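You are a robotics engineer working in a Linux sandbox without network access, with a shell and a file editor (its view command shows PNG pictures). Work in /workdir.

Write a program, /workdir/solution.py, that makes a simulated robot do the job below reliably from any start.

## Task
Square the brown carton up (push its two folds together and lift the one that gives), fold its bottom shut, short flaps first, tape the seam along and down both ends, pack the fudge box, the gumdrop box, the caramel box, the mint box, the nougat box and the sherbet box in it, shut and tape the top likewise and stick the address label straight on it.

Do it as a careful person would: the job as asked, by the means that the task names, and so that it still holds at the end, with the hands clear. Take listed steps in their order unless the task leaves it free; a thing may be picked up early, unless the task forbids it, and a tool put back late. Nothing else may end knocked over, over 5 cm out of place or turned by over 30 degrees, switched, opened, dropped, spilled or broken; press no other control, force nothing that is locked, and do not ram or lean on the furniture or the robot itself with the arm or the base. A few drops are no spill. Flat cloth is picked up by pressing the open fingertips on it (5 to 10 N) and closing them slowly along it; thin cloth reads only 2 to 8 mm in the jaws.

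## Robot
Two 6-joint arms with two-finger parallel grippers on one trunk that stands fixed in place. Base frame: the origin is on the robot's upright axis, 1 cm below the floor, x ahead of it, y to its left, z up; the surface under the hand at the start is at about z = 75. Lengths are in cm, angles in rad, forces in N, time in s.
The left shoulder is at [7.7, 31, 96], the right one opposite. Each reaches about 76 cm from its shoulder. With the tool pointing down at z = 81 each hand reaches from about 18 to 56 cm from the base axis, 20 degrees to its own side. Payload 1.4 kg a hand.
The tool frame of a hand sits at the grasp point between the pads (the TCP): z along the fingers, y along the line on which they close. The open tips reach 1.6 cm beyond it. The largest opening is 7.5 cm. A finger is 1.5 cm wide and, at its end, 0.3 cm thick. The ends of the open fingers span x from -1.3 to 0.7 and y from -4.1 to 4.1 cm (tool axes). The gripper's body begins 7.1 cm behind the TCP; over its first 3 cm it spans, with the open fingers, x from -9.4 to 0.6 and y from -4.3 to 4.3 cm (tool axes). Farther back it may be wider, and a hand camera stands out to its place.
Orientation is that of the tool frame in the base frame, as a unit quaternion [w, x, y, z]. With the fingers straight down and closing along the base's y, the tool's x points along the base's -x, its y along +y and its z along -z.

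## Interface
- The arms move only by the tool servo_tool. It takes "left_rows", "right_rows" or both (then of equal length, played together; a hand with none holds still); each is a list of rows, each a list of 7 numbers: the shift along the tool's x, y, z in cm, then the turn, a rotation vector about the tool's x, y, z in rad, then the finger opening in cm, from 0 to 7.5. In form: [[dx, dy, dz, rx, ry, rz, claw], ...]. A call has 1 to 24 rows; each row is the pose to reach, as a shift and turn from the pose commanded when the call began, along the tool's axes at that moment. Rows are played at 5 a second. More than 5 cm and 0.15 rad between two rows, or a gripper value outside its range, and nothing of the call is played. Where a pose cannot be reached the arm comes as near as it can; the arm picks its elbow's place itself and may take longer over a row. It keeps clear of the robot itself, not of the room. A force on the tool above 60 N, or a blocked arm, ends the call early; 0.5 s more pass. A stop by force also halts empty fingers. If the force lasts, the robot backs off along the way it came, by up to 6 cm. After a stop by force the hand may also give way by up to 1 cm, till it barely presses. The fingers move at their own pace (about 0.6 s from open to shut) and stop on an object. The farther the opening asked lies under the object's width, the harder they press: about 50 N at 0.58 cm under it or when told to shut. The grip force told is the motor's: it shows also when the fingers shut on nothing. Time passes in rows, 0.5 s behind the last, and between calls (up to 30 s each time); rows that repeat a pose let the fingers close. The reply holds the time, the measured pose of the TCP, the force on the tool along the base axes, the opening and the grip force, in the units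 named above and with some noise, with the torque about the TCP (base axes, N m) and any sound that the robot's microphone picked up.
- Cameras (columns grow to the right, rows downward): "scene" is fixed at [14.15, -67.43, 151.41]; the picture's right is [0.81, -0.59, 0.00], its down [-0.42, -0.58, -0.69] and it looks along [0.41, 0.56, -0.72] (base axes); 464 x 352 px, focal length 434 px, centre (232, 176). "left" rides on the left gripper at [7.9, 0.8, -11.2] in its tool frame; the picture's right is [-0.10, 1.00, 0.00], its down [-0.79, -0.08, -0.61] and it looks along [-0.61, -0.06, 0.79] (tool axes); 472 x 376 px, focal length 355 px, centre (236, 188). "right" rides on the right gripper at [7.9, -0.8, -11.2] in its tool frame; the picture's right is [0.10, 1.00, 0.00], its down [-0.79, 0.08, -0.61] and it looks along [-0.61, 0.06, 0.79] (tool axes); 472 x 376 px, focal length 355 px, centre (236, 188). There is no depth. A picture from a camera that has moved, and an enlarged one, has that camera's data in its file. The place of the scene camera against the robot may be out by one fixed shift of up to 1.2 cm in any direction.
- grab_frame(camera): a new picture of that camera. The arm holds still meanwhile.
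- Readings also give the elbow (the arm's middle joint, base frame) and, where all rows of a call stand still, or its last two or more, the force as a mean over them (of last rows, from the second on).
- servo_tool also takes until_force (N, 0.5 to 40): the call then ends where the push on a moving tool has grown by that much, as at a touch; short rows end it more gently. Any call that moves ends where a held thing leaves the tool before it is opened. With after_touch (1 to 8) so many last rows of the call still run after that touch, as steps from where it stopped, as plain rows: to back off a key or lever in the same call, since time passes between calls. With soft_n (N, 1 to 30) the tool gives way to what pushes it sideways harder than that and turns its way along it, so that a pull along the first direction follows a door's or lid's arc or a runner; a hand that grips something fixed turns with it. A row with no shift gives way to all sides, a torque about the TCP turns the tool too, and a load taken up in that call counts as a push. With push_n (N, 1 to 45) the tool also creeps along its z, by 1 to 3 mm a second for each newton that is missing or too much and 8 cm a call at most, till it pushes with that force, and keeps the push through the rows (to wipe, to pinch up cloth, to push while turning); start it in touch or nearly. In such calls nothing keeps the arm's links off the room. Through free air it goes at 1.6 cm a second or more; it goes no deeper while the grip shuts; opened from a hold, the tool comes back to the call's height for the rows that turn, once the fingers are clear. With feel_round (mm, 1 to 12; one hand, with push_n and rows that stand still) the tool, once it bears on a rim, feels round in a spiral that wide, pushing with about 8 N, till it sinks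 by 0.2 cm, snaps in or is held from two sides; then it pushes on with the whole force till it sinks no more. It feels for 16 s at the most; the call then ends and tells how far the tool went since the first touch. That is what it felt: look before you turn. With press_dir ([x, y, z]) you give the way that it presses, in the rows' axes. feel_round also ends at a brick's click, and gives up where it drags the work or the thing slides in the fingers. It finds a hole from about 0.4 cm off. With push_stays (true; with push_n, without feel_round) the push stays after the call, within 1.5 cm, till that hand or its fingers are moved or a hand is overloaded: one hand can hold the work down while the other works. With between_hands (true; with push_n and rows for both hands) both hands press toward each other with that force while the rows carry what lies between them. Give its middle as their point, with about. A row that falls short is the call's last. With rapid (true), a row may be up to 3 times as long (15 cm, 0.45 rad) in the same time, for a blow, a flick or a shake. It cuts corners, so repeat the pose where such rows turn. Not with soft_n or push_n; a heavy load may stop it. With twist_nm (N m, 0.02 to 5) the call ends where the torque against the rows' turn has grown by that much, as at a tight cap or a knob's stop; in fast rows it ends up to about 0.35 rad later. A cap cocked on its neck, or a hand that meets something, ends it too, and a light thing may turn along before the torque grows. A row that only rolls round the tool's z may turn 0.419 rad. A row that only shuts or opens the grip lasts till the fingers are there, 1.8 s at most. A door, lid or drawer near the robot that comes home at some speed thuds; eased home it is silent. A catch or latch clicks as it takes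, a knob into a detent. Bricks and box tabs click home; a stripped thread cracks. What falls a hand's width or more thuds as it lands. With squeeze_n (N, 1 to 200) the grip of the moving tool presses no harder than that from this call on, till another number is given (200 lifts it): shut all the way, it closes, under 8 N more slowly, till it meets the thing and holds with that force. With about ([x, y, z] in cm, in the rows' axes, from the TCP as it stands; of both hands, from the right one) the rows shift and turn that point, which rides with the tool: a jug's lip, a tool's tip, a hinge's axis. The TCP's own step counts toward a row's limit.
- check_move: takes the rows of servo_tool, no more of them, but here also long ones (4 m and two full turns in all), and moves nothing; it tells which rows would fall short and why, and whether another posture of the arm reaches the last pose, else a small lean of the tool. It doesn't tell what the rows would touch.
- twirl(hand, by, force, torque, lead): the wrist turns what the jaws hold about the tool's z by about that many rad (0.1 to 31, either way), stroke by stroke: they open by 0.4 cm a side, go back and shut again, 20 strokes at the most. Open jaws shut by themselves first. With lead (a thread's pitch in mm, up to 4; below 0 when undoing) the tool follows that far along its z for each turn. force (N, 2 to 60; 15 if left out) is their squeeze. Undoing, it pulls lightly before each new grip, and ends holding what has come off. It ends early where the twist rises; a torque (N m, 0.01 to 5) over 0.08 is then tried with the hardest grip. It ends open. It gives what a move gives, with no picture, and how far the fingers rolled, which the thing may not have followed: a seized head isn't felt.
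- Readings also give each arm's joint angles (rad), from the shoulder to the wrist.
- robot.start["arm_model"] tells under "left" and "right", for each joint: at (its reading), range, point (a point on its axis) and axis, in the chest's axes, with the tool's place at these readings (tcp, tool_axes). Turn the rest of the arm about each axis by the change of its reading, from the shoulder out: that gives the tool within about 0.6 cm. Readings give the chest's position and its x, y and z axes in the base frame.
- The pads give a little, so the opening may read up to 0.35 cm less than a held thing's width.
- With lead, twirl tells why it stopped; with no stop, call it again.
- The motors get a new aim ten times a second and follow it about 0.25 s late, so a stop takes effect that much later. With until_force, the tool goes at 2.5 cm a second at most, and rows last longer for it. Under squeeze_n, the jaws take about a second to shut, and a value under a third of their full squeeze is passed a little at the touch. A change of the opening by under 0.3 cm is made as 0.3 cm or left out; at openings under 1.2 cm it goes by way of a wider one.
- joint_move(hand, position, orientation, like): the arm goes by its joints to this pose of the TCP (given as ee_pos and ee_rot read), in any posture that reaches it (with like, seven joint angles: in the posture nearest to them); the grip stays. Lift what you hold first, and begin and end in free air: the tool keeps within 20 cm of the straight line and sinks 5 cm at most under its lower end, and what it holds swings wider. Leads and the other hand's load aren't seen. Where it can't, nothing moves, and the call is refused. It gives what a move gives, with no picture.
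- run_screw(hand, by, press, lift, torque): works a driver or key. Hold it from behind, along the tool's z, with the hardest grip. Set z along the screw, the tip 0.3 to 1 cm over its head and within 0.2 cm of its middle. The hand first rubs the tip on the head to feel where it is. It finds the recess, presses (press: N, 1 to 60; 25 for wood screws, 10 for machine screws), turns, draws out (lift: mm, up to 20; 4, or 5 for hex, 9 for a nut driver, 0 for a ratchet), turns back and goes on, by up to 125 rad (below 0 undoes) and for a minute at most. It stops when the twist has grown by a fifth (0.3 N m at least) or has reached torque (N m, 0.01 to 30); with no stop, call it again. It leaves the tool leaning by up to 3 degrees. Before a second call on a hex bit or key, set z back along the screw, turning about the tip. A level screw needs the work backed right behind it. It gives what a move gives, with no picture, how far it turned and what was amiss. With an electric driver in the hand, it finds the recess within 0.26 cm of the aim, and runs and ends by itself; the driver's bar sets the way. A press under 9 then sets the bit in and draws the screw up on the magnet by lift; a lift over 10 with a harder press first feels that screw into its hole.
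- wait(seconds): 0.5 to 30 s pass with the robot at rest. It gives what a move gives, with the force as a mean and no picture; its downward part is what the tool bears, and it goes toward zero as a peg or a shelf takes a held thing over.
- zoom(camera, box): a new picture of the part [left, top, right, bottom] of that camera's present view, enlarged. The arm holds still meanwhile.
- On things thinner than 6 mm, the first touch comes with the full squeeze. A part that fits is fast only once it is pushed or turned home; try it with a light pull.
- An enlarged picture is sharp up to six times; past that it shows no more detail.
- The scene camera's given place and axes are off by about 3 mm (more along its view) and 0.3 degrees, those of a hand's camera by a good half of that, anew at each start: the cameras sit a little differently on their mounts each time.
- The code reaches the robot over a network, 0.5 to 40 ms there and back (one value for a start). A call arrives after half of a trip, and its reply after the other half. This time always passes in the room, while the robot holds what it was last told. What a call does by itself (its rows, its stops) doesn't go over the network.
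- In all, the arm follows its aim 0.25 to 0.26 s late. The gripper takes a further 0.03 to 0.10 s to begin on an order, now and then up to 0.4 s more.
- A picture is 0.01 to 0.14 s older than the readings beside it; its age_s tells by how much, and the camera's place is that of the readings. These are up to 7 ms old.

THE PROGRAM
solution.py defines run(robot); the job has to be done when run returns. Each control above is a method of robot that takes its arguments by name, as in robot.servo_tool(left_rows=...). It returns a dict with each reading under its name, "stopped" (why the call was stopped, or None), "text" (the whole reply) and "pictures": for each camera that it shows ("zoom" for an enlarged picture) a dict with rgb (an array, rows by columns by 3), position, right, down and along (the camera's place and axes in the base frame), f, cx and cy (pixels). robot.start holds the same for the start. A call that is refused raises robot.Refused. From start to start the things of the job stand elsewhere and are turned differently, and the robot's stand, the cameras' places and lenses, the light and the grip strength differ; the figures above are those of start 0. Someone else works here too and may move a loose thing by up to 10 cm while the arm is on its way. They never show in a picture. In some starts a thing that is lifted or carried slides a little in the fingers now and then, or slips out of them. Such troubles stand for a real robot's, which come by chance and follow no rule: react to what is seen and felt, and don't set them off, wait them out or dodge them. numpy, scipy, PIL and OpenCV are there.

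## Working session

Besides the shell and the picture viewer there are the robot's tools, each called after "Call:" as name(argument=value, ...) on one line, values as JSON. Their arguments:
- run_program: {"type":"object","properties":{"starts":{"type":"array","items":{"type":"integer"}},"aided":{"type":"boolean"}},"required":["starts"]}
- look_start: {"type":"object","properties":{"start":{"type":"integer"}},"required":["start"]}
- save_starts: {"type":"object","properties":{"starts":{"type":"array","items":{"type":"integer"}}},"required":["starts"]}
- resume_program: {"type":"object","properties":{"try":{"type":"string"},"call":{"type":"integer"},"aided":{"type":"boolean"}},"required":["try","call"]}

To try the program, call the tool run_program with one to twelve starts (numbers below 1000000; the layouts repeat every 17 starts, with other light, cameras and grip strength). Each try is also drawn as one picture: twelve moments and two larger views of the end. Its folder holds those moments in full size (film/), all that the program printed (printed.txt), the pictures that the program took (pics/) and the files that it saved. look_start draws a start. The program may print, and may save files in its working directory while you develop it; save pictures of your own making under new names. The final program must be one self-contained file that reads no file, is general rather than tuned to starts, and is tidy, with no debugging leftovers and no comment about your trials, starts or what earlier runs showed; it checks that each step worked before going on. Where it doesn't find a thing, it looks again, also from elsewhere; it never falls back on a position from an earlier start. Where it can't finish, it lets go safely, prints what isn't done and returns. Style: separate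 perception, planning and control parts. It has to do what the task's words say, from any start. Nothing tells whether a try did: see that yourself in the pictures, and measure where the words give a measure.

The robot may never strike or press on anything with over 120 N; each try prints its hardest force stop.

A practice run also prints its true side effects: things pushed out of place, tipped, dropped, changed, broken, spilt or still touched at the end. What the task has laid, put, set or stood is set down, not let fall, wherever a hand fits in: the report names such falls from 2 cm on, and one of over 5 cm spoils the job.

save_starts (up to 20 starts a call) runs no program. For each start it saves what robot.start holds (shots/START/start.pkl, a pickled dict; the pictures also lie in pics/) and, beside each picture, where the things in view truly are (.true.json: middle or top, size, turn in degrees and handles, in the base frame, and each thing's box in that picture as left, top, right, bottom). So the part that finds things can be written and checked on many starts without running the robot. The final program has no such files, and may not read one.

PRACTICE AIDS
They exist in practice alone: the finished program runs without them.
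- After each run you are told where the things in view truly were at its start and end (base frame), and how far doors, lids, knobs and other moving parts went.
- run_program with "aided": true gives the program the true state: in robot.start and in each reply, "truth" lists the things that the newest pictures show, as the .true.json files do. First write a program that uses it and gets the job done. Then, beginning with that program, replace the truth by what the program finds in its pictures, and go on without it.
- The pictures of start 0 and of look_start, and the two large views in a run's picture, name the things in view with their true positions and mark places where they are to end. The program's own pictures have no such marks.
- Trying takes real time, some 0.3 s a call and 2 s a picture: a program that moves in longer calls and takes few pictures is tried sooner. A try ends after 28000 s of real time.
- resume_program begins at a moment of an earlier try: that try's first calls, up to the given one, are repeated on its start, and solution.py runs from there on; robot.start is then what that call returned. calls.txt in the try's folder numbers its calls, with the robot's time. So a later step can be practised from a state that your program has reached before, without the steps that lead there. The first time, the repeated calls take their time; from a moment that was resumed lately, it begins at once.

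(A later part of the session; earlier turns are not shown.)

Call:
run_program(starts=[106,119,120,127,130,132,133,134,124,126,131,128], aided=true)

```text
start 106: the program ran to its end; ended at 1255 s after 759 calls; force stops 0; side effects: none; picture: runs/108_start106/film.png
truly, at the start (base frame, cm): fudge box middle [31.1, 8.1, 76.5], turned 19.0 degrees; brown carton inside top [35.8, -9.5, 83.5], turned -92.0 degrees; gumdrop box middle [43.0, 9.1, 76.1], turned -100.0 degrees; caramel box middle [63.5, -10.9, 76.4], turned -90.0 degrees; mint box middle [44.9, 27.9, 75.8], turned -153.0 degrees; nougat box middle [60.0, 2.7, 76.1], turned 16.0 degrees; address label middle [56.9, -45.9, 82.2], turned -92.0 degrees; brown carton back bottom flap middle [30.2, -26.3, 75.8], turned to 0.0 degrees (shut 90.0, open 0.0); brown carton back wall middle [39.6, -26.7, 75.8], turned to 178.0 degrees (shut 90.0, open 0.0); brown carton front bottom flap middle [30.9, -9.3, 74.9], turned to 0.0 degrees (shut 90.0, open 0.0); brown carton right bottom flap middle [30.5, -29.8, 75.2], turned to -0.0 degrees (shut 90.0, open 0.0); brown carton right wall middle [39.5, -30.2, 75.2], turned to 2.0 degrees (shut 90.0, open 0.0); brown carton left bottom flap middle [31.4, -5.8, 75.6], turned to 0.0 degrees (shut 90.0, open 0.0); brown carton left wall middle [40.4, -6.2, 75.6], turned to 2.0 degrees (shut 90.0, open 0.0); brown carton back top flap middle [49.0, -27.0, 75.8], turned to 0.0 degrees (shut 90.0, open 0.0); brown carton front top flap middle [49.6, -10.0, 74.9], turned to 0.0 degrees (shut 90.0, open 0.0)
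truly, at the end (base frame, cm): brown carton middle [28.3, -15.5, 88.3], turned -61.0 degrees; fudge box middle [48.3, 41.0, 76.5], turned 105.0 degrees; brown carton inside top [35.9, -11.3, 92.8], turned -61.0 degrees; gumdrop box middle [35.5, 42.2, 76.1], turned -67.0 degrees; caramel box middle [57.8, 40.7, 76.4], turned -78.0 degrees; mint box middle [44.9, 27.9, 75.8], turned -153.0 degrees; nougat box middle [36.2, 32.9, 76.1], turned 120.0 degrees; address label middle [56.9, -45.9, 82.2], turned -92.0 degrees; brown carton right bottom flap middle [39.6, -18.1, 92.5], turned to 97.1 degrees (shut 90.0, open 0.0); brown carton right wall middle [41.8, -21.9, 88.3], turned to 90.5 degrees (shut 90.0, open 0.0); brown carton front bottom flap middle [32.1, -13.4, 93.4], turned to 90.6 degrees (shut 90.0, open 0.0); brown carton back bottom flap middle [39.6, -9.0, 93.4], turned to 90.6 degrees (shut 90.0, open 0.0); brown carton left wall middle [29.9, -0.6, 88.3], turned to 90.5 degrees (shut 90.0, open 0.0); brown carton right top flap middle [41.8, -21.9, 79.3], turned to -0.1 degrees (shut 90.0, open 0.0); brown carton left bottom flap middle [32.0, -4.3, 92.4], turned to 97.8 degrees (shut 90.0, open 0.0); brown carton back wall middle [43.4, -6.9, 88.3], turned to 89.5 degrees (shut 90.0, open 0.0)
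truly, parts that move: brown carton back bottom flap turns from 90 (shut) to 0 (open) degrees: 0 at the start, -23.7 to 90.7 on the way, 90.6 at the end; brown carton back wall turns from 90 (shut) to 0 (open) degrees: 178 at the start, 45 to 178 on the way, 89.5 at the end; brown carton front bottom flap turns from 90 (shut) to 0 (open) degrees: 0 at the start, -21.6 to 90.7 on the way, 90.6 at the end; brown carton right bottom flap turns from 90 (shut) to 0 (open) degrees: -0 at the start, -0.1 to 161.1 on the way, 97.1 at the end; brown carton right wall turns from 90 (shut) to 0 (open) degrees: 2 at the start, 2 to 135 on the way, 90.5 at the end; brown carton left bottom flap turns from 90 (shut) to 0 (open) degrees: 0 at the start, -0.3 to 158.9 on the way, 97.8 at the end; brown carton left wall turns from 90 (shut) to 0 (open) degrees: 2 at the start, 2 to 130.9 on the way, 90.5 at the end; brown carton back top flap turns from 90 (shut) to 0 (open) degrees: 0 at the start, -0.1 to 0.7 on the way, 0.5 at the end
125 Trying again: the gumdrop box has been moved
239 Trying again: a move was cut short (stopped in row 5 (left hand): the held thing left the tool; the commanded pose is now the measured one)
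FAILED tape the bottom 758 Trouble('it did not work in several tries') until:2263 < shape:2268 < tape:3017 < run:3268

start 119: the program ran to its end; ended at 2077 s after 1230 calls; force stops 0; side effects: none; picture: runs/108_start119/film.png
truly, at the start (base frame, cm): fudge box middle [38.7, 12.8, 76.7], turned -3.0 degrees; brown carton inside top [42.6, -12.9, 83.8], turned -98.0 degrees; gumdrop box middle [43.8, 29.8, 76.4], turned -14.0 degrees; caramel box middle [67.9, 15.6, 76.6], turned -75.0 degrees; mint box middle [53.1, 19.8, 76.1], turned 42.0 degrees; nougat box middle [74.0, -3.4, 76.4], turned -162.0 degrees; sherbet box middle [66.1, 30.1, 76.5], turned 49.0 degrees; address label middle [63.0, -40.9, 82.5], turned -94.0 degrees; brown carton back bottom flap middle [35.5, -29.1, 76.1], turned to 0.0 degrees (shut 90.0, open 0.0); brown carton front bottom flap middle [37.8, -12.2, 75.1], turned to 0.0 degrees (shut 90.0, open 0.0); brown carton left bottom flap middle [38.6, -8.8, 75.8], turned to 0.0 degrees (shut 90.0, open 0.0); brown carton back wall middle [44.8, -30.3, 76.1], turned to 178.0 degrees (shut 90.0, open 0.0); brown carton left wall middle [47.5, -10.0, 75.8], turned to 2.0 degrees (shut 90.0, open 0.0); brown carton back top flap middle [54.1, -31.6, 76.1], turned to 0.0 degrees (shut 90.0, open 0.0); brown carton front top flap middle [56.4, -14.7, 75.1], turned to 0.0 degrees (shut 90.0, open 0.0); brown carton left top flap middle [56.4, -11.2, 75.8], turned to 0.0 degrees (shut 90.0, open 0.0)
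truly, at the end (base frame, cm): brown carton middle [52.1, -0.2, 80.2], turned -38.0 degrees; address label middle [44.5, -9.8, 85.5], turned -127.0 degrees
truly, parts that move: brown carton back bottom flap turns from 90 (shut) to 0 (open) degrees: 0 at the start, -20.8 to 90.6 on the way, 90 at the end; brown carton front bottom flap turns from 90 (shut) to 0 (open) degrees: 0 at the start, -3.7 to 90.4 on the way, 90 at the end; brown carton left bottom flap turns from 90 (shut) to 0 (open) degrees: 0 at the start, -1.5 to 162 on the way, 89.7 at the end; brown carton back wall turns from 90 (shut) to 0 (open) degrees: 178 at the start, 45 to 178 on the way, 91.2 at the end; brown carton left wall turns from 90 (shut) to 0 (open) degrees: 2 at the start, 2 to 108 on the way, 88.8 at the end; brown carton back top flap turns from 90 (shut) to 0 (open) degrees: 0 at the start, -18.6 to 90.3 on the way, 90.2 at the end; brown carton front top flap turns from 90 (shut) to 0 (open) degrees: 0 at the start, -16.2 to 90.3 on the way, 90.1 at the end; brown carton left top flap turns from 90 (shut) to 0 (open) degrees: 0 at the start, -34 to 153.8 on the way, 92 at the end
92 Trying again: the fudge box has been moved
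116 Trying again: a move was cut short (stopped in row 3 (left hand): the held thing left the tool; the commanded pose is now the measured one)
856 Trying again: a move was cut short (stopped in row 1 (left hand): the held thing left the tool; the commanded pose is now the measured one)
END  T(47.2,-6.6,-37) t0 c89 bt90 lt92 label [-0.4 -3.5  5.3] 0.5 [85.4, 85.5] gun (array([-0.1,  0.4,  0. ]), 1.0)

start 120: the program ran to its end; ended at 2111 s after 1300 calls; force stops 0; side effects: parcel caramels broken; caramel box was let fall 2 cm into its place; sherbet box was let fall 3 cm into its place; picture: runs/108_start120/film.png
truly, at the start (base frame, cm): brown carton middle [46.5, -4.1, 74.3], turned -95.0 degrees; fudge box middle [42.2, 34.6, 75.9], turned 44.0 degrees; brown carton inside top [42.1, -3.7, 83.0], turned -95.0 degrees; gumdrop box middle [64.3, 24.8, 75.6], turned 28.0 degrees; caramel box middle [53.7, 21.0, 75.8], turned -161.0 degrees; mint box middle [40.2, 19.8, 75.3], turned 95.0 degrees; nougat box middle [65.6, -2.1, 75.6], turned 171.0 degrees; sherbet box middle [74.4, 9.6, 75.7], turned -69.0 degrees; address label middle [61.4, -41.0, 81.7], turned -95.0 degrees; brown carton back bottom flap middle [35.7, -20.2, 75.3], turned to 0.0 degrees (shut 90.0, open 0.0); brown carton back wall middle [45.0, -21.0, 75.3], turned to 178.0 degrees (shut 90.0, open 0.0); brown carton front bottom flap middle [37.2, -3.3, 74.3], turned to 0.0 degrees (shut 90.0, open 0.0); brown carton left bottom flap middle [37.8, 0.2, 75.0], turned to 0.0 degrees (shut 90.0, open 0.0); brown carton back top flap middle [54.4, -21.8, 75.3], turned to 0.0 degrees (shut 90.0, open 0.0); brown carton left wall middle [46.8, -0.6, 75.0],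 turned to 2.0 degrees (shut 90.0, open 0.0); brown carton front top flap middle [55.8, -4.9, 74.3], turned to 0.0 degrees (shut 90.0, open 0.0)
truly, at the end (base frame, cm): brown carton middle [50.5, -1.2, 79.4], turned -40.0 degrees; address label middle [50.7, -24.3, 77.2], turned -72.0 degrees; brown carton front top flap middle [47.8, -4.5, 84.4], turned to 90.2 degrees (shut 90.0, open 0.0); brown carton left top flap middle [39.1, -2.9, 84.1], turned to 89.9 degrees (shut 90.0, open 0.0); brown carton left wall middle [35.8, -0.2, 79.4], turned to 88.6 degrees (shut 90.0, open 0.0); brown carton back top flap middle [42.5, -11.5, 84.4], turned to 90.2 degrees (shut 90.0, open 0.0); brown carton right top flap middle [51.1, -13.1, 84.1], turned to 89.9 degrees (shut 90.0, open 0.0); brown carton back wall middle [39.7, -14.8, 79.4], turned to 91.4 degrees (shut 90.0, open 0.0); brown carton right wall middle [54.5, -15.8, 79.4], turned to 88.6 degrees (shut 90.0, open 0.0)
truly, parts that move: brown carton back bottom flap turns from 90 (shut) to 0 (open) degrees: 0 at the start, -3.5 to 90.4 on the way, 90 at the end; brown carton back wall turns from 90 (shut) to 0 (open) degrees: 178 at the start, 45 to 178 on the way, 91.4 at the end; brown carton front bottom flap turns from 90 (shut) to 0 (open) degrees: 0 at the start, -3.1 to 90.4 on the way, 90 at the end; brown carton left bottom flap turns from 90 (shut) to 0 (open) degrees: 0 at the start, -1.8 to 158.8 on the way, 89.7 at the end; brown carton back top flap turns from 90 (shut) to 0 (open) degrees: 0 at the start, -0.2 to 90.3 on the way, 90.2 at the end; brown carton left wall turns from 90 (shut) to 0 (open) degrees: 2 at the start, 2 to 110.7 on the way, 88.6 at the end; brown carton front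 top flap turns from 90 (shut) to 0 (open) degrees: 0 at the start, -17.9 to 90.3 on the way, 90.2 at the end; brown carton left top flap turns from 90 (shut) to 0 (open) degrees: 0 at the start, -34.8 to 148 on the way, 89.9 at the end
202 Trying again: a move was cut short (stopped in row 5 (left hand): the held thing left the tool; the commanded pose is now the measured one)
864 Trying again: a move was cut short (stopped in row 5 (left hand): the held thing left the tool; the commanded pose is now the measured one)
1268 Trying again: the label is not on the carton
1281 Trying again: the label is not on the carton
1294 Trying again: the label is not on the carton
FAILED stick the label on 1299 Trouble('the label is not on the carton') look_at_laid_label:2187 < g:3180 < g:3214 < rub_label_on:3067 < <lambda>:3079

start 127: the program ran to its end; ended at 1904 s after 1162 calls; force stops 0; side effects: none; picture: runs/108_start127/film.png
truly, at the start (base frame, cm): fudge box middle [23.4, 3.3, 76.7], turned 134.0 degrees; brown carton inside top [33.3, -17.4, 83.7], turned -105.0 degrees; gumdrop box middle [29.7, 22.9, 76.4], turned -74.0 degrees; caramel box middle [46.5, 6.9, 76.6], turned 166.0 degrees; mint box middle [59.2, -0.8, 76.0], turned 99.0 degrees; nougat box middle [60.5, -10.2, 76.4], turned -6.0 degrees; sherbet box middle [32.9, 12.5, 76.5], turned 89.0 degrees; address label middle [58.2, -50.6, 82.4], turned -132.0 degrees; brown carton back bottom flap middle [24.1, -32.5, 76.0], turned to 0.0 degrees (shut 90.0, open 0.0); brown carton back wall middle [33.1, -34.9, 76.0], turned to 178.0 degrees (shut 90.0, open 0.0); brown carton front bottom flap middle [28.5, -16.1, 75.0], turned to 0.0 degrees (shut 90.0, open 0.0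); brown carton left bottom flap middle [29.8, -12.8, 75.7], turned to 0.0 degrees (shut 90.0, open 0.0); brown carton left wall middle [38.5, -15.1, 75.7], turned to 2.0 degrees (shut 90.0, open 0.0); brown carton back top flap middle [42.2, -37.4, 76.0], turned to 0.0 degrees (shut 90.0, open 0.0); brown carton front top flap middle [46.6, -21.0, 75.0], turned to 0.0 degrees (shut 90.0, open 0.0); brown carton left top flap middle [47.2, -17.5, 75.7], turned to 0.0 degrees (shut 90.0, open 0.0)
truly, at the end (base frame, cm): brown carton middle [48.7, 0.0, 80.1], turned -40.0 degrees; address label middle [40.4, -9.6, 85.3], turned -130.0 degrees
truly, parts that move: brown carton back bottom flap turns from 90 (shut) to 0 (open) degrees: 0 at the start, -22.5 to 90.4 on the way, 90 at the end; brown carton back wall turns from 90 (shut) to 0 (open) degrees: 178 at the start, 45 to 178 on the way, 89 at the end; brown carton front bottom flap turns from 90 (shut) to 0 (open) degrees: 0 at the start, -4.6 to 90.5 on the way, 90 at the end; brown carton left bottom flap turns from 90 (shut) to 0 (open) degrees: 0 at the start, -0.7 to 163.1 on the way, 89.7 at the end; brown carton left wall turns from 90 (shut) to 0 (open) degrees: 2 at the start, 2 to 108.2 on the way, 91 at the end; brown carton back top flap turns from 90 (shut) to 0 (open) degrees: 0 at the start, -1.1 to 90.3 on the way, 90.1 at the end; brown carton front top flap turns from 90 (shut) to 0 (open) degrees: 0 at the start, -16.7 to 90.3 on the way, 90.2 at the end; brown carton left top flap turns from 90 (shut) to 0 (open) degrees: 0 at the start, -34.6 to 134.9 on the way, 90 at the end
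1104 Trying again: the label is not on the carton
1130 Trying again: the label is not to be seen
1156 Trying again: the label is not to be seen
FAILED stick the label on 1161 Trouble('the label is not to be seen') look_for:2149 < look_at_label:2177 < g:3180 < g:3214 < stick_label:3052

start 130: the program ran to its end; ended at 181 s after 84 calls; force stops 0; side effects: none; picture: runs/108_start130/film.png
truly, at the start (base frame, cm): brown carton middle [30.4, -11.6, 74.4], turned -94.0 degrees; fudge box middle [28.5, 24.2, 75.8], turned 90.0 degrees; brown carton inside top [25.9, -11.3, 83.1], turned -94.0 degrees; gumdrop box middle [47.1, 22.3, 75.6], turned -13.0 degrees; caramel box middle [51.7, -19.5, 75.7], turned 85.0 degrees; mint box middle [56.7, 6.0, 75.3], turned -159.0 degrees; nougat box middle [55.8, 17.9, 75.6], turned 116.0 degrees; sherbet box middle [56.7, -3.8, 75.6], turned -142.0 degrees; address label middle [45.9, -48.3, 81.7], turned -94.0 degrees; brown carton left wall middle [30.6, -8.1, 75.1], turned to 2.0 degrees (shut 90.0, open 0.0); brown carton back wall middle [29.2, -28.6, 75.4], turned to 178.0 degrees (shut 90.0, open 0.0); brown carton front bottom flap middle [21.0, -11.0, 74.4], turned to 0.0 degrees (shut 90.0, open 0.0); brown carton left bottom flap middle [21.6, -7.5, 75.1], turned to 0.0 degrees (shut 90.0, open 0.0); brown carton front top flap middle [39.7, -12.3, 74.4], turned to 0.0 degrees (shut 90.0, open 0.0); brown carton left top flap middle [39.6, -8.7, 75.1], turned to 0.0 degrees (shut 90.0, open 0.0); brown carton back bottom flap middle [19.9, -27.9, 75.4], turned to 0.0 degrees (shut 90.0, open 0.0)
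truly, at the end (base frame, cm): brown carton middle [30.4, -11.6, 74.4], turned -94.0 degrees; fudge box middle [28.5, 24.2, 75.8], turned 90.0 degrees; brown carton inside top [25.9, -11.3, 83.1], turned -94.0 degrees; gumdrop box middle [47.1, 22.3, 75.6], turned -13.0 degrees; caramel box middle [51.7, -19.5, 75.7], turned 85.0 degrees; mint box middle [56.7, 6.0, 75.3], turned -159.0 degrees; nougat box middle [55.8, 17.9, 75.6], turned 116.0 degrees; sherbet box middle [56.7, -3.8, 75.6], turned -142.0 degrees; address label middle [45.9, -48.3, 81.7], turned -94.0 degrees; red tape gun middle [29.0, -60.2, 77.1], turned 6.0 degrees; label feeder middle [48.5, -48.4, 78.0], turned -94.0 degrees; brown carton right wall middle [29.0, -32.1, 74.7], turned to 2.0 degrees (shut 90.0, open 0.0); brown carton right top flap middle [38.0, -32.7, 74.7], turned to -0.0 degrees (shut 90.0, open 0.0); brown carton right bottom flap middle [20.0, -31.5, 74.7], turned to -0.0 degrees (shut 90.0, open 0.0); brown carton back wall middle [29.2, -28.6, 75.4], turned to 178.0 degrees (shut 90.0, open 0.0); brown carton back top flap middle [38.6, -29.2, 75.4], turned to 0.0 degrees (shut 90.0, open 0.0)
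truly, parts that move: brown carton left wall turns from 90 (shut) to 0 (open) degrees: 2 at the start, 2 to 2 on the way, 2 at the end; brown carton back wall turns from 90 (shut) to 0 (open) degrees: 178 at the start, 178 to 178 on the way, 178 at the end; brown carton front bottom flap turns from 90 (shut) to 0 (open) degrees: 0 at the start, 0 to 0 on the way, 0 at the end; brown carton left bottom flap turns from 90 (shut) to 0 (open) degrees: 0 at the start, 0 to 0 on the way, 0 at the end; brown carton front top flap turns from 90 (shut) to 0 (open) degrees: 0 at the start, 0 to 0 on the way, 0 at the end; brown carton left top flap turns from 90 (shut) to 0 (open) degrees: 0 at the start, 0 to 0 on the way, 0 at the end; brown carton back bottom flap turns from 90 (shut) to 0 (open) degrees: 0 at the start, 0 to 0 on the way, 0 at the end; brown carton right bottom flap turns from 90 (shut) to 0 (open) degrees: -0 at the start, -0 to -0 on the way, -0 at the end
FAILED look over the table 84 Trouble('not found: tape gun') survey:2085 < g:3168 < survey:2319 < run:3268

start 132: the program ran to its end; ended at 2004 s after 1246 calls; force stops 0; side effects: none; picture: runs/108_start132/film.png
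truly, at the start (base frame, cm): brown carton middle [40.6, -4.5, 73.3], turned -95.0 degrees; fudge box middle [58.2, 25.0, 74.7], turned 73.0 degrees; brown carton inside top [36.2, -4.1, 81.9], turned -95.0 degrees; gumdrop box middle [30.4, 27.7, 74.4], turned 49.0 degrees; caramel box middle [35.7, 16.3, 74.6], turned -63.0 degrees; mint box middle [46.1, 28.1, 74.2], turned 93.0 degrees; nougat box middle [65.1, 12.2, 74.4], turned 136.0 degrees; sherbet box middle [58.8, -7.6, 74.5], turned -169.0 degrees; address label middle [55.5, -41.4, 80.6], turned -95.0 degrees; brown carton front bottom flap middle [31.3, -3.7, 73.3], turned to 0.0 degrees (shut 90.0, open 0.0); brown carton left bottom flap middle [32.0, -0.2, 74.0], turned to 0.0 degrees (shut 90.0, open 0.0); brown carton back bottom flap middle [29.8, -20.6, 74.2], turned to 0.0 degrees (shut 90.0, open 0.0); brown carton left wall middle [40.9, -1.0, 74.0], turned to 2.0 degrees (shut 90.0, open 0.0); brown carton back wall middle [39.2, -21.4, 74.2], turned to 178.0 degrees (shut 90.0, open 0.0); brown carton right bottom flap middle [29.9, -24.1, 73.6], turned to -0.0 degrees (shut 90.0, open 0.0); brown carton right wall middle [38.9, -24.9, 73.6], turned to 2.0 degrees (shut 90.0, open 0.0)
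truly, at the end (base frame, cm): brown carton middle [50.4, -0.6, 78.3], turned -38.0 degrees; address label middle [48.5, -26.6, 73.1], turned -75.0 degrees; brown carton left top flap middle [39.0, -2.6, 82.8], turned to 93.1 degrees (shut 90.0, open 0.0); brown carton front top flap middle [47.7, -4.0, 83.4], turned to 90.2 degrees (shut 90.0, open 0.0); brown carton back top flap middle [42.6, -11.1, 83.4], turned to 90.2 degrees (shut 90.0, open 0.0); brown carton left wall middle [35.6, -0.1, 78.3], turned to 88.8 degrees (shut 90.0, open 0.0); brown carton right top flap middle [51.3, -12.5, 83.0], turned to 89.9 degrees (shut 90.0, open 0.0); brown carton back wall middle [40.0, -14.5, 78.3], turned to 91.2 degrees (shut 90.0, open 0.0); brown carton right wall middle [54.8, -15.1, 78.3], turned to 88.8 degrees (shut 90.0, open 0.0)
truly, parts that move: brown carton front bottom flap turns from 90 (shut) to 0 (open) degrees: 0 at the start, -10.8 to 90.4 on the way, 90 at the end; brown carton left bottom flap turns from 90 (shut) to 0 (open) degrees: 0 at the start, 0 to 158.2 on the way, 89.7 at the end; brown carton back bottom flap turns from 90 (shut) to 0 (open) degrees: 0 at the start, -23.1 to 90.4 on the way, 90 at the end; brown carton left wall turns from 90 (shut) to 0 (open) degrees: 2 at the start, 2 to 107.1 on the way, 88.8 at the end; brown carton back wall turns from 90 (shut) to 0 (open) degrees: 178 at the start, 45 to 178 on the way, 91.2 at the end; brown carton right bottom flap turns from 90 (shut) to 0 (open) degrees: -0 at the start, -0.1 to 153.2 on the way, 89.7 at the end; brown carton right wall turns from 90 (shut) to 0 (open) degrees: 2 at the start, 2 to 135 on the way, 88.8 at the end; brown carton left top flap turns from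 90 (shut) to 0 (open) degrees: 0 at the start, -34.1 to 155.5 on the way, 93.1 at the end
153 Trying again: a move was cut short (stopped in row 6 (left hand): the held thing left the tool; the commanded pose is now the measured one)
746 Trying again: a move was cut short (stopped in row 1 (left hand): the held thing left the tool; the commanded pose is now the measured one)
786 Trying again: a move was cut short (stopped in row 5 (left hand): the held thing left the tool; the commanded pose is now the measured one)
1214 Trying again: the label is not on the carton
1227 Trying again: the label is not on the carton
1240 Trying again: the label is not on the carton
FAILED stick the label on 1245 Trouble('the label is not on the carton') look_at_laid_label:2187 < g:3180 < g:3214 < rub_label_on:3067 < <lambda>:3079

start 133: the program ran to its end; ended at 1084 s after 687 calls; force stops 0; side effects: none; picture: runs/108_start133/film.png
truly, at the start (base frame, cm): brown carton middle [48.8, -2.9, 74.6], turned -87.0 degrees; fudge box middle [53.2, 22.4, 76.0], turned -127.0 degrees; brown carton inside top [44.4, -3.1, 83.3], turned -87.0 degrees; gumdrop box middle [42.6, 36.7, 75.8], turned -137.0 degrees; caramel box middle [61.4, 36.7, 76.0], turned -79.0 degrees; mint box middle [39.3, 25.2, 75.5], turned -94.0 degrees; nougat box middle [67.9, 14.8, 75.8], turned -3.0 degrees; sherbet box middle [72.3, 2.1, 75.9], turned -174.0 degrees; address label middle [68.4, -37.6, 82.0], turned -87.0 degrees; brown carton front bottom flap middle [39.4, -3.3, 74.6], turned to 0.0 degrees (shut 90.0, open 0.0); brown carton back bottom flap middle [40.2, -20.3, 75.6], turned to 0.0 degrees (shut 90.0, open 0.0); brown carton left bottom flap middle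 [39.7, 0.2, 75.3], turned to 0.0 degrees (shut 90.0, open 0.0); brown carton right bottom flap middle [40.8, -23.8, 74.9], turned to -0.0 degrees (shut 90.0, open 0.0); brown carton back wall middle [49.6, -19.9, 75.6], turned to 178.0 degrees (shut 90.0, open 0.0); brown carton left wall middle [48.7, 0.6, 75.3], turned to 2.0 degrees (shut 90.0, open 0.0); brown carton right wall middle [49.7, -23.4, 74.9], turned to 2.0 degrees (shut 90.0, open 0.0)
truly, at the end (base frame, cm): fudge box middle [34.5, 49.0, 76.0], turned -55.0 degrees; brown carton inside top [44.1, -3.2, 83.3], turned -87.0 degrees; gumdrop box middle [42.6, 36.7, 75.8], turned -137.0 degrees; caramel box middle [61.4, 36.7, 76.0], turned -79.0 degrees; mint box middle [46.4, 48.8, 75.5], turned -65.0 degrees; nougat box middle [50.6, 41.6, 76.5], turned 110.0 degrees; sherbet box middle [74.0, 15.6, 75.9], turned 161.0 degrees; address label middle [68.4, -37.6, 82.0], turned -87.0 degrees
truly, parts that move: brown carton front bottom flap turns from 90 (shut) to 0 (open) degrees: 0 at the start, 0 to 0 on the way, 0 at the end; brown carton back bottom flap turns from 90 (shut) to 0 (open) degrees: 0 at the start, 0 to 0 on the way, 0 at the end; brown carton left bottom flap turns from 90 (shut) to 0 (open) degrees: 0 at the start, 0 to 0 on the way, 0 at the end; brown carton right bottom flap turns from 90 (shut) to 0 (open) degrees: -0 at the start, -0 to -0 on the way, -0 at the end; brown carton back wall turns from 90 (shut) to 0 (open) degrees: 178 at the start, 178 to 178 on the way, 178 at the end; brown carton left wall turns from 90 (shut) to 0 (open) degrees: 2 at the start, 2 to 2 on the way, 2 at the end; brown carton right wall turns from 90 (shut) to 0 (open) degrees: 2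 at the start, 2 to 2 on the way, 2 at the end; brown carton left top flap turns from 90 (shut) to 0 (open) degrees: 0 at the start, 0 to 0.3 on the way, 0.3 at the end
FAILED make room for the carton 686 Trouble('it did not work in several tries') until:2263 < gather_boxes:2436 < run:3268

start 134: the program ran to its end; ended at 571 s after 329 calls; force stops 0; side effects: none; picture: runs/108_start134/film.png
truly, at the start (base frame, cm): brown carton middle [33.2, 3.5, 74.8], turned -82.0 degrees; fudge box middle [32.3, 29.4, 76.3], turned -21.0 degrees; brown carton inside top [28.8, 2.9, 83.4], turned -82.0 degrees; gumdrop box middle [52.6, 30.8, 76.0], turned 96.0 degrees; caramel box middle [68.1, 30.2, 76.2], turned -135.0 degrees; mint box middle [42.2, 23.6, 75.7], turned -89.0 degrees; nougat box middle [39.2, 41.5, 76.0], turned 2.0 degrees; sherbet box middle [62.8, -7.2, 76.1], turned -81.0 degrees; address label middle [59.9, -27.1, 82.1], turned -75.0 degrees; brown carton front bottom flap middle [23.9, 2.2, 74.8], turned to 0.0 degrees (shut 90.0, open 0.0); brown carton left bottom flap middle [23.8, 5.7, 75.4], turned to 0.0 degrees (shut 90.0, open 0.0); brown carton back bottom flap middle [26.3, -14.7, 75.7], turned to 0.0 degrees (shut 90.0, open 0.0); brown carton left wall middle [32.7, 7.0, 75.4], turned to 2.0 degrees (shut 90.0, open 0.0); brown carton back wall middle [35.6, -13.3, 75.7], turned to 178.0 degrees (shut 90.0, open 0.0); brown carton front top flap middle [42.5, 4.8, 74.8], turned to 0.0 degrees (shut 90.0, open 0.0); brown carton left top flap middle [41.6, 8.2, 75.4], turned to 0.0 degrees (shut 90.0, open 0.0)
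truly, at the end (base frame, cm): brown carton middle [28.3, -9.7, 88.2], turned -44.0 degrees; fudge box middle [32.3, 29.4, 76.3], turned -21.0 degrees; brown carton inside top [34.4, -3.5, 92.7], turned -44.0 degrees; gumdrop box middle [52.6, 30.8, 76.0], turned 96.0 degrees; caramel box middle [68.1, 30.2, 76.2], turned -135.0 degrees; mint box middle [42.2, 23.6, 75.7], turned -89.0 degrees; nougat box middle [39.2, 41.5, 76.0], turned 2.0 degrees; sherbet box middle [32.5, 51.7, 76.1], turned 129.0 degrees; address label middle [59.9, -27.1, 82.1], turned -75.0 degrees; brown carton left bottom flap middle [27.7, 2.8, 96.4], turned to 35.8 degrees (shut 90.0, open 0.0); brown carton front bottom flap middle [28.3, -9.8, 97.6], turned to -0.8 degrees (shut 90.0, open 0.0); brown carton right bottom flap middle [41.6, -10.4, 96.3], turned to 37.8 degrees (shut 90.0, open 0.0); brown carton left wall middle [26.0, 4.7, 88.2], turned to 86.9 degrees (shut 90.0, open 0.0); brown carton right wall middle [43.4, -12.3, 88.2], turned to 86.9 degrees (shut 90.0, open 0.0); brown carton back bottom flap middle [41.5, 2.5, 97.6], turned to -8.2 degrees (shut 90.0, open 0.0); brown carton left top flap middle [26.0, 4.7, 79.2], turned to 0.1 degrees (shut 90.0, open 0.0)
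truly, parts that move: brown carton front bottom flap turns from 90 (shut) to 0 (open) degrees: 0 at the start, -11.7 to 0.6 on the way, -0.8 at the end; brown carton left bottom flap turns from 90 (shut) to 0 (open) degrees: 0 at the start, 0 to 76.6 on the way, 35.8 at the end; brown carton back bottom flap turns from 90 (shut) to 0 (open) degrees: 0 at the start, -22.9 to 0 on the way, -8.2 at the end; brown carton left wall turns from 90 (shut) to 0 (open) degrees: 2 at the start, 2 to 106.8 on the way, 86.9 at the end; brown carton back wall turns from 90 (shut) to 0 (open) degrees: 178 at the start, 45 to 178 on the way, 93.1 at the end; brown carton front top flap turns from 90 (shut) to 0 (open) degrees: 0 at the start, 0 to 0.6 on the way, 0.4 at the end; brown carton left top flap turns from 90 (shut) to 0 (open) degrees: 0 at the start, 0 to 0.1 on the way, 0.1 at the end; brown carton back top flap turns from 90 (shut) to 0 (open) degrees: 0 at the start, 0 to 0 on the way, 0 at the end
310 Trying again: the fingertip cannot get to where it has to push
319 Trying again: the fingertip cannot get to where it has to push
FAILED fold the short bottom flaps 328 Trouble('the fingertip cannot get to where it has to push') plan_stroke:1261 < plan_flap_push:1681 < plan_push:2824 < push_short_flaps:2837 < shut_short_flaps:2847

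start 124: the program ran to its end; ended at 1340 s after 859 calls; force stops 0; side effects: none; picture: runs/108_start124/film.png
truly, at the start (base frame, cm): brown carton middle [40.7, -2.2, 73.2], turned -99.0 degrees; fudge box middle [30.1, 22.3, 74.8], turned -6.0 degrees; brown carton inside top [36.3, -1.5, 81.9], turned -99.0 degrees; gumdrop box middle [50.8, 30.2, 74.5], turned 107.0 degrees; caramel box middle [59.4, 40.3, 74.7], turned -50.0 degrees; mint box middle [41.8, 18.7, 74.2], turned 125.0 degrees; nougat box middle [55.7, 12.1, 74.5], turned -103.0 degrees; sherbet box middle [64.6, 26.7, 74.6], turned -10.0 degrees; address label middle [59.1, -38.4, 80.5], turned -84.0 degrees; brown carton front bottom flap middle [31.4, -0.7, 73.2], turned to 0.0 degrees (shut 90.0, open 0.0); brown carton left bottom flap middle [32.4, 2.7, 73.9], turned to 0.0 degrees (shut 90.0, open 0.0); brown carton back bottom flap middle [28.7, -17.4, 74.2], turned to 0.0 degrees (shut 90.0, open 0.0); brown carton left wall middle [41.2, 1.3, 73.9], turned to 2.0 degrees (shut 90.0, open 0.0); brown carton right bottom flap middle [28.5, -21.0, 73.5], turned to -0.0 degrees (shut 90.0, open 0.0); brown carton back wall middle [37.9, -19.0, 74.2], turned to 178.0 degrees (shut 90.0, open 0.0); brown carton right wall middle [37.4, -22.5, 73.5], turned to 2.0 degrees (shut 90.0, open 0.0)
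truly, at the end (base frame, cm): brown carton middle [50.5, 0.7, 78.3], turned -32.0 degrees; fudge box middle [54.8, -7.1, 75.6], turned 58.0 degrees; brown carton inside top [46.0, -6.7, 73.8], turned -32.0 degrees; gumdrop box middle [43.8, -8.8, 75.1], turned 62.0 degrees; caramel box middle [51.4, -14.0, 75.4], turned -119.0 degrees; mint box middle [46.7, -3.2, 74.8], turned 61.0 degrees; nougat box middle [54.7, -7.5, 78.9], turned -122.0 degrees; sherbet box middle [51.4, -13.2, 78.8], turned 60.0 degrees; address label middle [59.1, -38.4, 80.5], turned -84.0 degrees; brown carton left top flap middle [34.8, 0.0, 87.1], turned to -15.9 degrees (shut 90.0, open 0.0); brown carton front top flap middle [50.6, 0.7, 87.6], turned to -0.7 degrees (shut 90.0, open 0.0); brown carton left wall middle [35.9, -0.5, 78.3], turned to 87.7 degrees (shut 90.0, open 0.0); brown carton back top flap middle [42.0, -14.4, 87.6], turned to 1.1 degrees (shut 90.0, open 0.0); brown carton left bottom flap middle [39.6, -2.6, 73.6], turned to 89.8 degrees (shut 90.0, open 0.0); brown carton front bottom flap middle [48.3, -3.0, 73.2], turned to 90.0 degrees (shut 90.0, open 0.0); brown carton back wall middle [42.0, -14.5, 78.3], turned to 92.3 degrees (shut 90.0, open 0.0)
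truly, parts that move: brown carton front bottom flap turns from 90 (shut) to 0 (open) degrees: 0 at the start, -2.5 to 90.3 on the way, 90 at the end; brown carton left bottom flap turns from 90 (shut) to 0 (open) degrees: 0 at the start, -1.2 to 153.4 on the way, 89.8 at the end; brown carton back bottom flap turns from 90 (shut) to 0 (open) degrees: 0 at the start, -22.7 to 90.3 on the way, 90 at the end; brown carton left wall turns from 90 (shut) to 0 (open) degrees: 2 at the start, 2 to 109.2 on the way, 87.7 at the end; brown carton right bottom flap turns from 90 (shut) to 0 (open) degrees: -0 at the start, -0.1 to 152.4 on the way, 89.8 at the end; brown carton back wall turns from 90 (shut) to 0 (open) degrees: 178 at the start, 45 to 178 on the way, 92.3 at the end; brown carton right wall turns from 90 (shut) to 0 (open) degrees: 2 at the start, 2 to 135 on the way, 87.7 at the end; brown carton left top flap turns from 90 (shut) to 0 (open) degrees: 0 at the start, -33.5 to 0.6 on the way, -15.9 at the end
626 Trying again: the gumdrop box has been moved
FAILED fold the short top flaps 858 Trouble('it did not work in several tries') until:2263 < shape:2268 < set_on_spot:2739 < fold_short_top_flaps:2875 < run:3268

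start 126: the program ran to its end; ended at 1479 s after 960 calls; force stops 0; side effects: none; picture: runs/108_start126/film.png
truly, at the start (base frame, cm): brown carton middle [28.9, -15.3, 74.8], turned -89.0 degrees; fudge box middle [22.8, 5.4, 76.4], turned -159.0 degrees; brown carton inside top [24.5, -15.4, 83.5], turned -89.0 degrees; caramel box middle [33.2, 12.0, 76.3], turned 81.0 degrees; mint box middle [51.0, -12.5, 75.8], turned 180.0 degrees; nougat box middle [58.4, 13.0, 76.1], turned 2.0 degrees; sherbet box middle [39.7, 26.7, 76.2], turned 22.0 degrees; address label middle [49.4, -45.4, 82.2], turned -94.0 degrees; brown carton left wall middle [28.9, -11.8, 75.5], turned to 2.0 degrees (shut 90.0, open 0.0); brown carton back wall middle [29.2, -32.3, 75.8], turned to 178.0 degrees (shut 90.0, open 0.0); brown carton left bottom flap middle [19.9, -12.0, 75.5], turned to 0.0 degrees (shut 90.0, open 0.0); brown carton back top flap middle [38.6, -32.2, 75.8], turned to 0.0 degrees (shut 90.0, open 0.0); brown carton left top flap middle [37.9, -11.7, 75.5], turned to 0.0 degrees (shut 90.0, open 0.0); brown carton right wall middle [29.3, -35.9, 75.1], turned to 2.0 degrees (shut 90.0, open 0.0); brown carton back bottom flap middle [19.8, -32.5, 75.8], turned to 0.0 degrees (shut 90.0, open 0.0); brown carton front top flap middle [38.3, -15.2, 74.8], turned to 0.0 degrees (shut 90.0, open 0.0)
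truly, at the end (base frame, cm): brown carton middle [46.8, 1.4, 79.9], turned -31.0 degrees; fudge box middle [51.3, -6.6, 77.1], turned -119.0 degrees; brown carton inside top [42.3, -6.1, 75.4], turned -31.0 degrees; gumdrop box middle [39.9, -8.3, 76.7], turned 64.0 degrees; caramel box middle [48.2, -12.8, 77.0], turned 61.0 degrees; mint box middle [43.4, -3.1, 76.3], turned -120.0 degrees; nougat box middle [51.1, -6.7, 80.4], turned 59.0 degrees; sherbet box middle [48.4, -12.4, 80.2], turned 61.0 degrees; address label middle [49.4, -45.4, 82.2], turned -94.0 degrees; brown carton left top flap middle [31.1, 0.6, 88.7], turned to -15.7 degrees (shut 90.0, open 0.0); brown carton front top flap middle [46.8, 1.4, 89.3], turned to -1.0 degrees (shut 90.0, open 0.0); brown carton back top flap middle [38.5, -13.5, 89.2], turned to 4.6 degrees (shut 90.0, open 0.0); brown carton left wall middle [32.1, 0.1, 79.9], turned to 88.2 degrees (shut 90.0, open 0.0); brown carton left bottom flap middle [35.9, -2.0, 75.2], turned to 89.8 degrees (shut 90.0, open 0.0); brown carton front bottom flap middle [44.6, -2.3, 74.8], turned to 90.1 degrees (shut 90.0, open 0.0); brown carton back wall middle [38.3, -13.8, 79.9], turned to 91.8 degrees (shut 90.0, open 0.0)
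truly, parts that move: brown carton left wall turns from 90 (shut) to 0 (open) degrees: 2 at the start, 2 to 105.8 on the way, 88.2 at the end; brown carton back wall turns from 90 (shut) to 0 (open) degrees: 178 at the start, 45 to 178 on the way, 91.8 at the end; brown carton left bottom flap turns from 90 (shut) to 0 (open) degrees: 0 at the start, -0.6 to 159.4 on the way, 89.8 at the end; brown carton back top flap turns from 90 (shut) to 0 (open) degrees: 0 at the start, 0 to 4.6 on the way, 4.6 at the end; brown carton left top flap turns from 90 (shut) to 0 (open) degrees: 0 at the start, -33.3 to 0.9 on the way, -15.7 at the end; brown carton right wall turns from 90 (shut) to 0 (open) degrees: 2 at the start, 2 to 135 on the way, 88.2 at the end; brown carton back bottom flap turns from 90 (shut) to 0 (open) degrees: 0 at the start, -18 to 90.4 on the way, 90.1 at the end; brown carton front top flap turns from 90 (shut) to 0 (open) degrees: 0 at the start, -15.9 to 0.9 on the way, -1 at the end
251 Trying again: a move was cut short (stopped in row 5 (left hand): the held thing left the tool; the commanded pose is now the measured one)
722 Trying again: a move was cut short (stopped in row 3 (left hand): the held thing left the tool; the commanded pose is now the measured one)
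811 Trying again: the mint box has been moved
FAILED fold the short top flaps 959 Trouble('it did not work in several tries') until:2263 < shape:2268 < set_on_spot:2739 < fold_short_top_flaps:2875 < run:3268

start 131: the program ran to its end; ended at 1886 s after 1127 calls; force stops 0; side effects: none; picture: runs/108_start131/film.png
truly, at the start (base frame, cm): brown carton middle [34.1, -14.7, 74.4], turned -96.0 degrees; fudge box middle [34.0, 10.4, 75.9], turned 105.0 degrees; brown carton inside top [29.7, -14.2, 83.1], turned -96.0 degrees; gumdrop box middle [49.0, 21.6, 75.6], turned -122.0 degrees; caramel box middle [59.3, -8.4, 75.8], turned -159.0 degrees; mint box middle [60.1, 9.9, 75.3], turned -52.0 degrees; nougat box middle [27.5, 20.9, 75.6], turned 156.0 degrees; sherbet box middle [51.2, 4.9, 75.7], turned 179.0 degrees; address label middle [48.0, -51.9, 81.7], turned -96.0 degrees; brown carton back wall middle [32.2, -31.5, 75.4], turned to 178.0 degrees (shut 90.0, open 0.0); brown carton back top flap middle [41.5, -32.6, 75.4], turned to 0.0 degrees (shut 90.0, open 0.0); brown carton front top flap middle [43.5, -15.7, 74.4], turned to 0.0 degrees (shut 90.0, open 0.0); brown carton left wall middle [34.5, -11.2, 75.1], turned to 2.0 degrees (shut 90.0, open 0.0); brown carton back bottom flap middle [22.9, -30.5, 75.4], turned to 0.0 degrees (shut 90.0, open 0.0); brown carton left top flap middle [43.5, -12.2, 75.1], turned to 0.0 degrees (shut 90.0, open 0.0); brown carton front bottom flap middle [24.8, -13.6, 74.4], turned to 0.0 degrees (shut 90.0, open 0.0)
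truly, at the end (base frame, cm): brown carton middle [36.0, 13.3, 79.4], turned -79.0 degrees; address label middle [23.7, 10.8, 84.7], turned -168.0 degrees; brown carton back top flap middle [23.2, 10.4, 84.5], turned to 90.2 degrees (shut 90.0, open 0.0); brown carton front top flap middle [31.7, 12.5, 84.5], turned to 90.2 degrees (shut 90.0, open 0.0); brown carton left top flap middle [26.1, 19.2, 84.1], turned to 90.2 degrees (shut 90.0, open 0.0); brown carton right top flap middle [28.8, 3.7, 84.1], turned to 89.9 degrees (shut 90.0, open 0.0); brown carton right wall middle [29.8, -0.5, 79.4], turned to 88.3 degrees (shut 90.0, open 0.0); brown carton back wall middle [19.0, 9.6, 79.4], turned to 91.7 degrees (shut 90.0, open 0.0); brown carton left wall middle [25.2, 23.4, 79.4], turned to 88.3 degrees (shut 90.0, open 0.0)
truly, parts that move: brown carton back wall turns from 90 (shut) to 0 (open) degrees: 178 at the start, 45 to 178 on the way, 91.7 at the end; brown carton back top flap turns from 90 (shut) to 0 (open) degrees: 0 at the start, -2.9 to 90.3 on the way, 90.2 at the end; brown carton front top flap turns from 90 (shut) to 0 (open) degrees: 0 at the start, -22.3 to 90.3 on the way, 90.2 at the end; brown carton left wall turns from 90 (shut) to 0 (open) degrees: 2 at the start, 2 to 135 on the way, 88.3 at the end; brown carton back bottom flap turns from 90 (shut) to 0 (open) degrees: 0 at the start, -22.5 to 90.4 on the way, 90 at the end; brown carton left top flap turns from 90 (shut) to 0 (open) degrees: 0 at the start, -33.1 to 151 on the way, 90.2 at the end; brown carton front bottom flap turns from 90 (shut) to 0 (open) degrees: 0 at the start, -21.6 to 90.4 on the way, 90 at the end; brown carton left bottom flap turns from 90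 (shut) to 0 (open) degrees: 0 at the start, -0.2 to 156.6 on the way, 89.7 at the end
FAILED stick the label on 1126 Trouble('the label is askew') label:3081 < run:3268

start 128: the program ran to its end; ended at 726 s after 437 calls; force stops 0; side effects: none; picture: runs/108_start128/film.png
truly, at the start (base frame, cm): brown carton middle [47.4, -7.9, 73.6], turned -95.0 degrees; fudge box middle [37.1, 10.5, 75.2], turned 0.0 degrees; brown carton inside top [43.0, -7.5, 82.3], turned -95.0 degrees; gumdrop box middle [39.6, 21.1, 74.9], turned -3.0 degrees; caramel box middle [49.8, 20.9, 75.1], turned 105.0 degrees; mint box middle [71.9, 11.1, 74.6], turned -58.0 degrees; nougat box middle [51.1, 11.0, 74.9], turned 88.0 degrees; sherbet box middle [52.2, 33.8, 75.0], turned -160.0 degrees; address label middle [70.2, -36.0, 81.0], turned -91.0 degrees; brown carton front bottom flap middle [38.1, -7.1, 73.6], turned to 0.0 degrees (shut 90.0, open 0.0); brown carton back bottom flap middle [36.6, -24.0, 74.6], turned to 0.0 degrees (shut 90.0, open 0.0); brown carton left bottom flap middle [38.8, -3.6, 74.3], turned to 0.0 degrees (shut 90.0, open 0.0); brown carton back wall middle [46.0, -24.8, 74.6], turned to 178.0 degrees (shut 90.0, open 0.0); brown carton left wall middle [47.7, -4.4, 74.3], turned to 2.0 degrees (shut 90.0, open 0.0); brown carton front top flap middle [56.8, -8.7, 73.6], turned to 0.0 degrees (shut 90.0, open 0.0); brown carton left top flap middle [56.7, -5.2, 74.3], turned to 0.0 degrees (shut 90.0, open 0.0)
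truly, at the end (base frame, cm): brown carton middle [36.1, -14.9, 87.1], turned -44.0 degrees; fudge box middle [35.3, 40.6, 75.2], turned 111.0 degrees; brown carton inside top [42.1, -8.7, 91.5], turned -44.0 degrees; gumdrop box middle [45.7, 41.9, 74.9], turned 108.0 degrees; caramel box middle [42.9, 31.5, 75.1], turned 93.0 degrees; mint box middle [57.5, 22.5, 74.6], turned -97.0 degrees; nougat box middle [59.1, 42.1, 74.9], turned 104.0 degrees; sherbet box middle [52.2, 33.8, 75.0], turned -160.0 degrees; address label middle [70.2, -36.0, 81.0], turned -91.0 degrees; brown carton front bottom flap middle [35.5, -15.5, 96.4], turned to -10.7 degrees (shut 90.0, open 0.0); brown carton left bottom flap middle [35.8, -2.9, 94.7], turned to 46.7 degrees (shut 90.0, open 0.0); brown carton left wall middle [33.7, -0.6, 87.1], turned to 86.2 degrees (shut 90.0, open 0.0); brown carton right bottom flap middle [49.2, -15.2, 94.8], turned to 45.1 degrees (shut 90.0, open 0.0); brown carton back bottom flap middle [49.3, -2.7, 96.4], turned to -7.9 degrees (shut 90.0, open 0.0); brown carton right wall middle [51.3, -17.5, 87.1], turned to 86.2 degrees (shut 90.0, open 0.0); brown carton front top flap middle [35.9, -15.2, 77.7], turned to -4.0 degrees (shut 90.0, open 0.0)
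truly, parts that move: brown carton front bottom flap turns from 90 (shut) to 0 (open) degrees: 0 at the start, -23.5 to 3.5 on the way, -10.7 at the end; brown carton back bottom flap turns from 90 (shut) to 0 (open) degrees: 0 at the start, -21.4 to 0 on the way, -7.9 at the end; brown carton left bottom flap turns from 90 (shut) to 0 (open) degrees: 0 at the start, -1.4 to 79.8 on the way, 46.7 at the end; brown carton back wall turns from 90 (shut) to 0 (open) degrees: 178 at the start, 45 to 178 on the way, 93.8 at the end; brown carton left wall turns from 90 (shut) to 0 (open) degrees: 2 at the start, 2 to 107.4 on the way, 86.2 at the end; brown carton front top flap turns from 90 (shut) to 0 (open) degrees: 0 at the start, -4 to 1 on the way, -4 at the end; brown carton left top flap turns from 90 (shut) to 0 (open) degrees: 0 at the start, 0 to 0.1 on the way, 0.1 at the end; brown carton right bottom flap turns from 90 (shut) to 0 (open) degrees: -0 at the start, -0.2 to 77.4 on the way, 45.1 at the end
FAILED fold the short bottom flaps 436 Trouble('it did not work in several tries') until:2263 < shape:2268 < fold_short_bottom_flaps:2855 < run:3268
```

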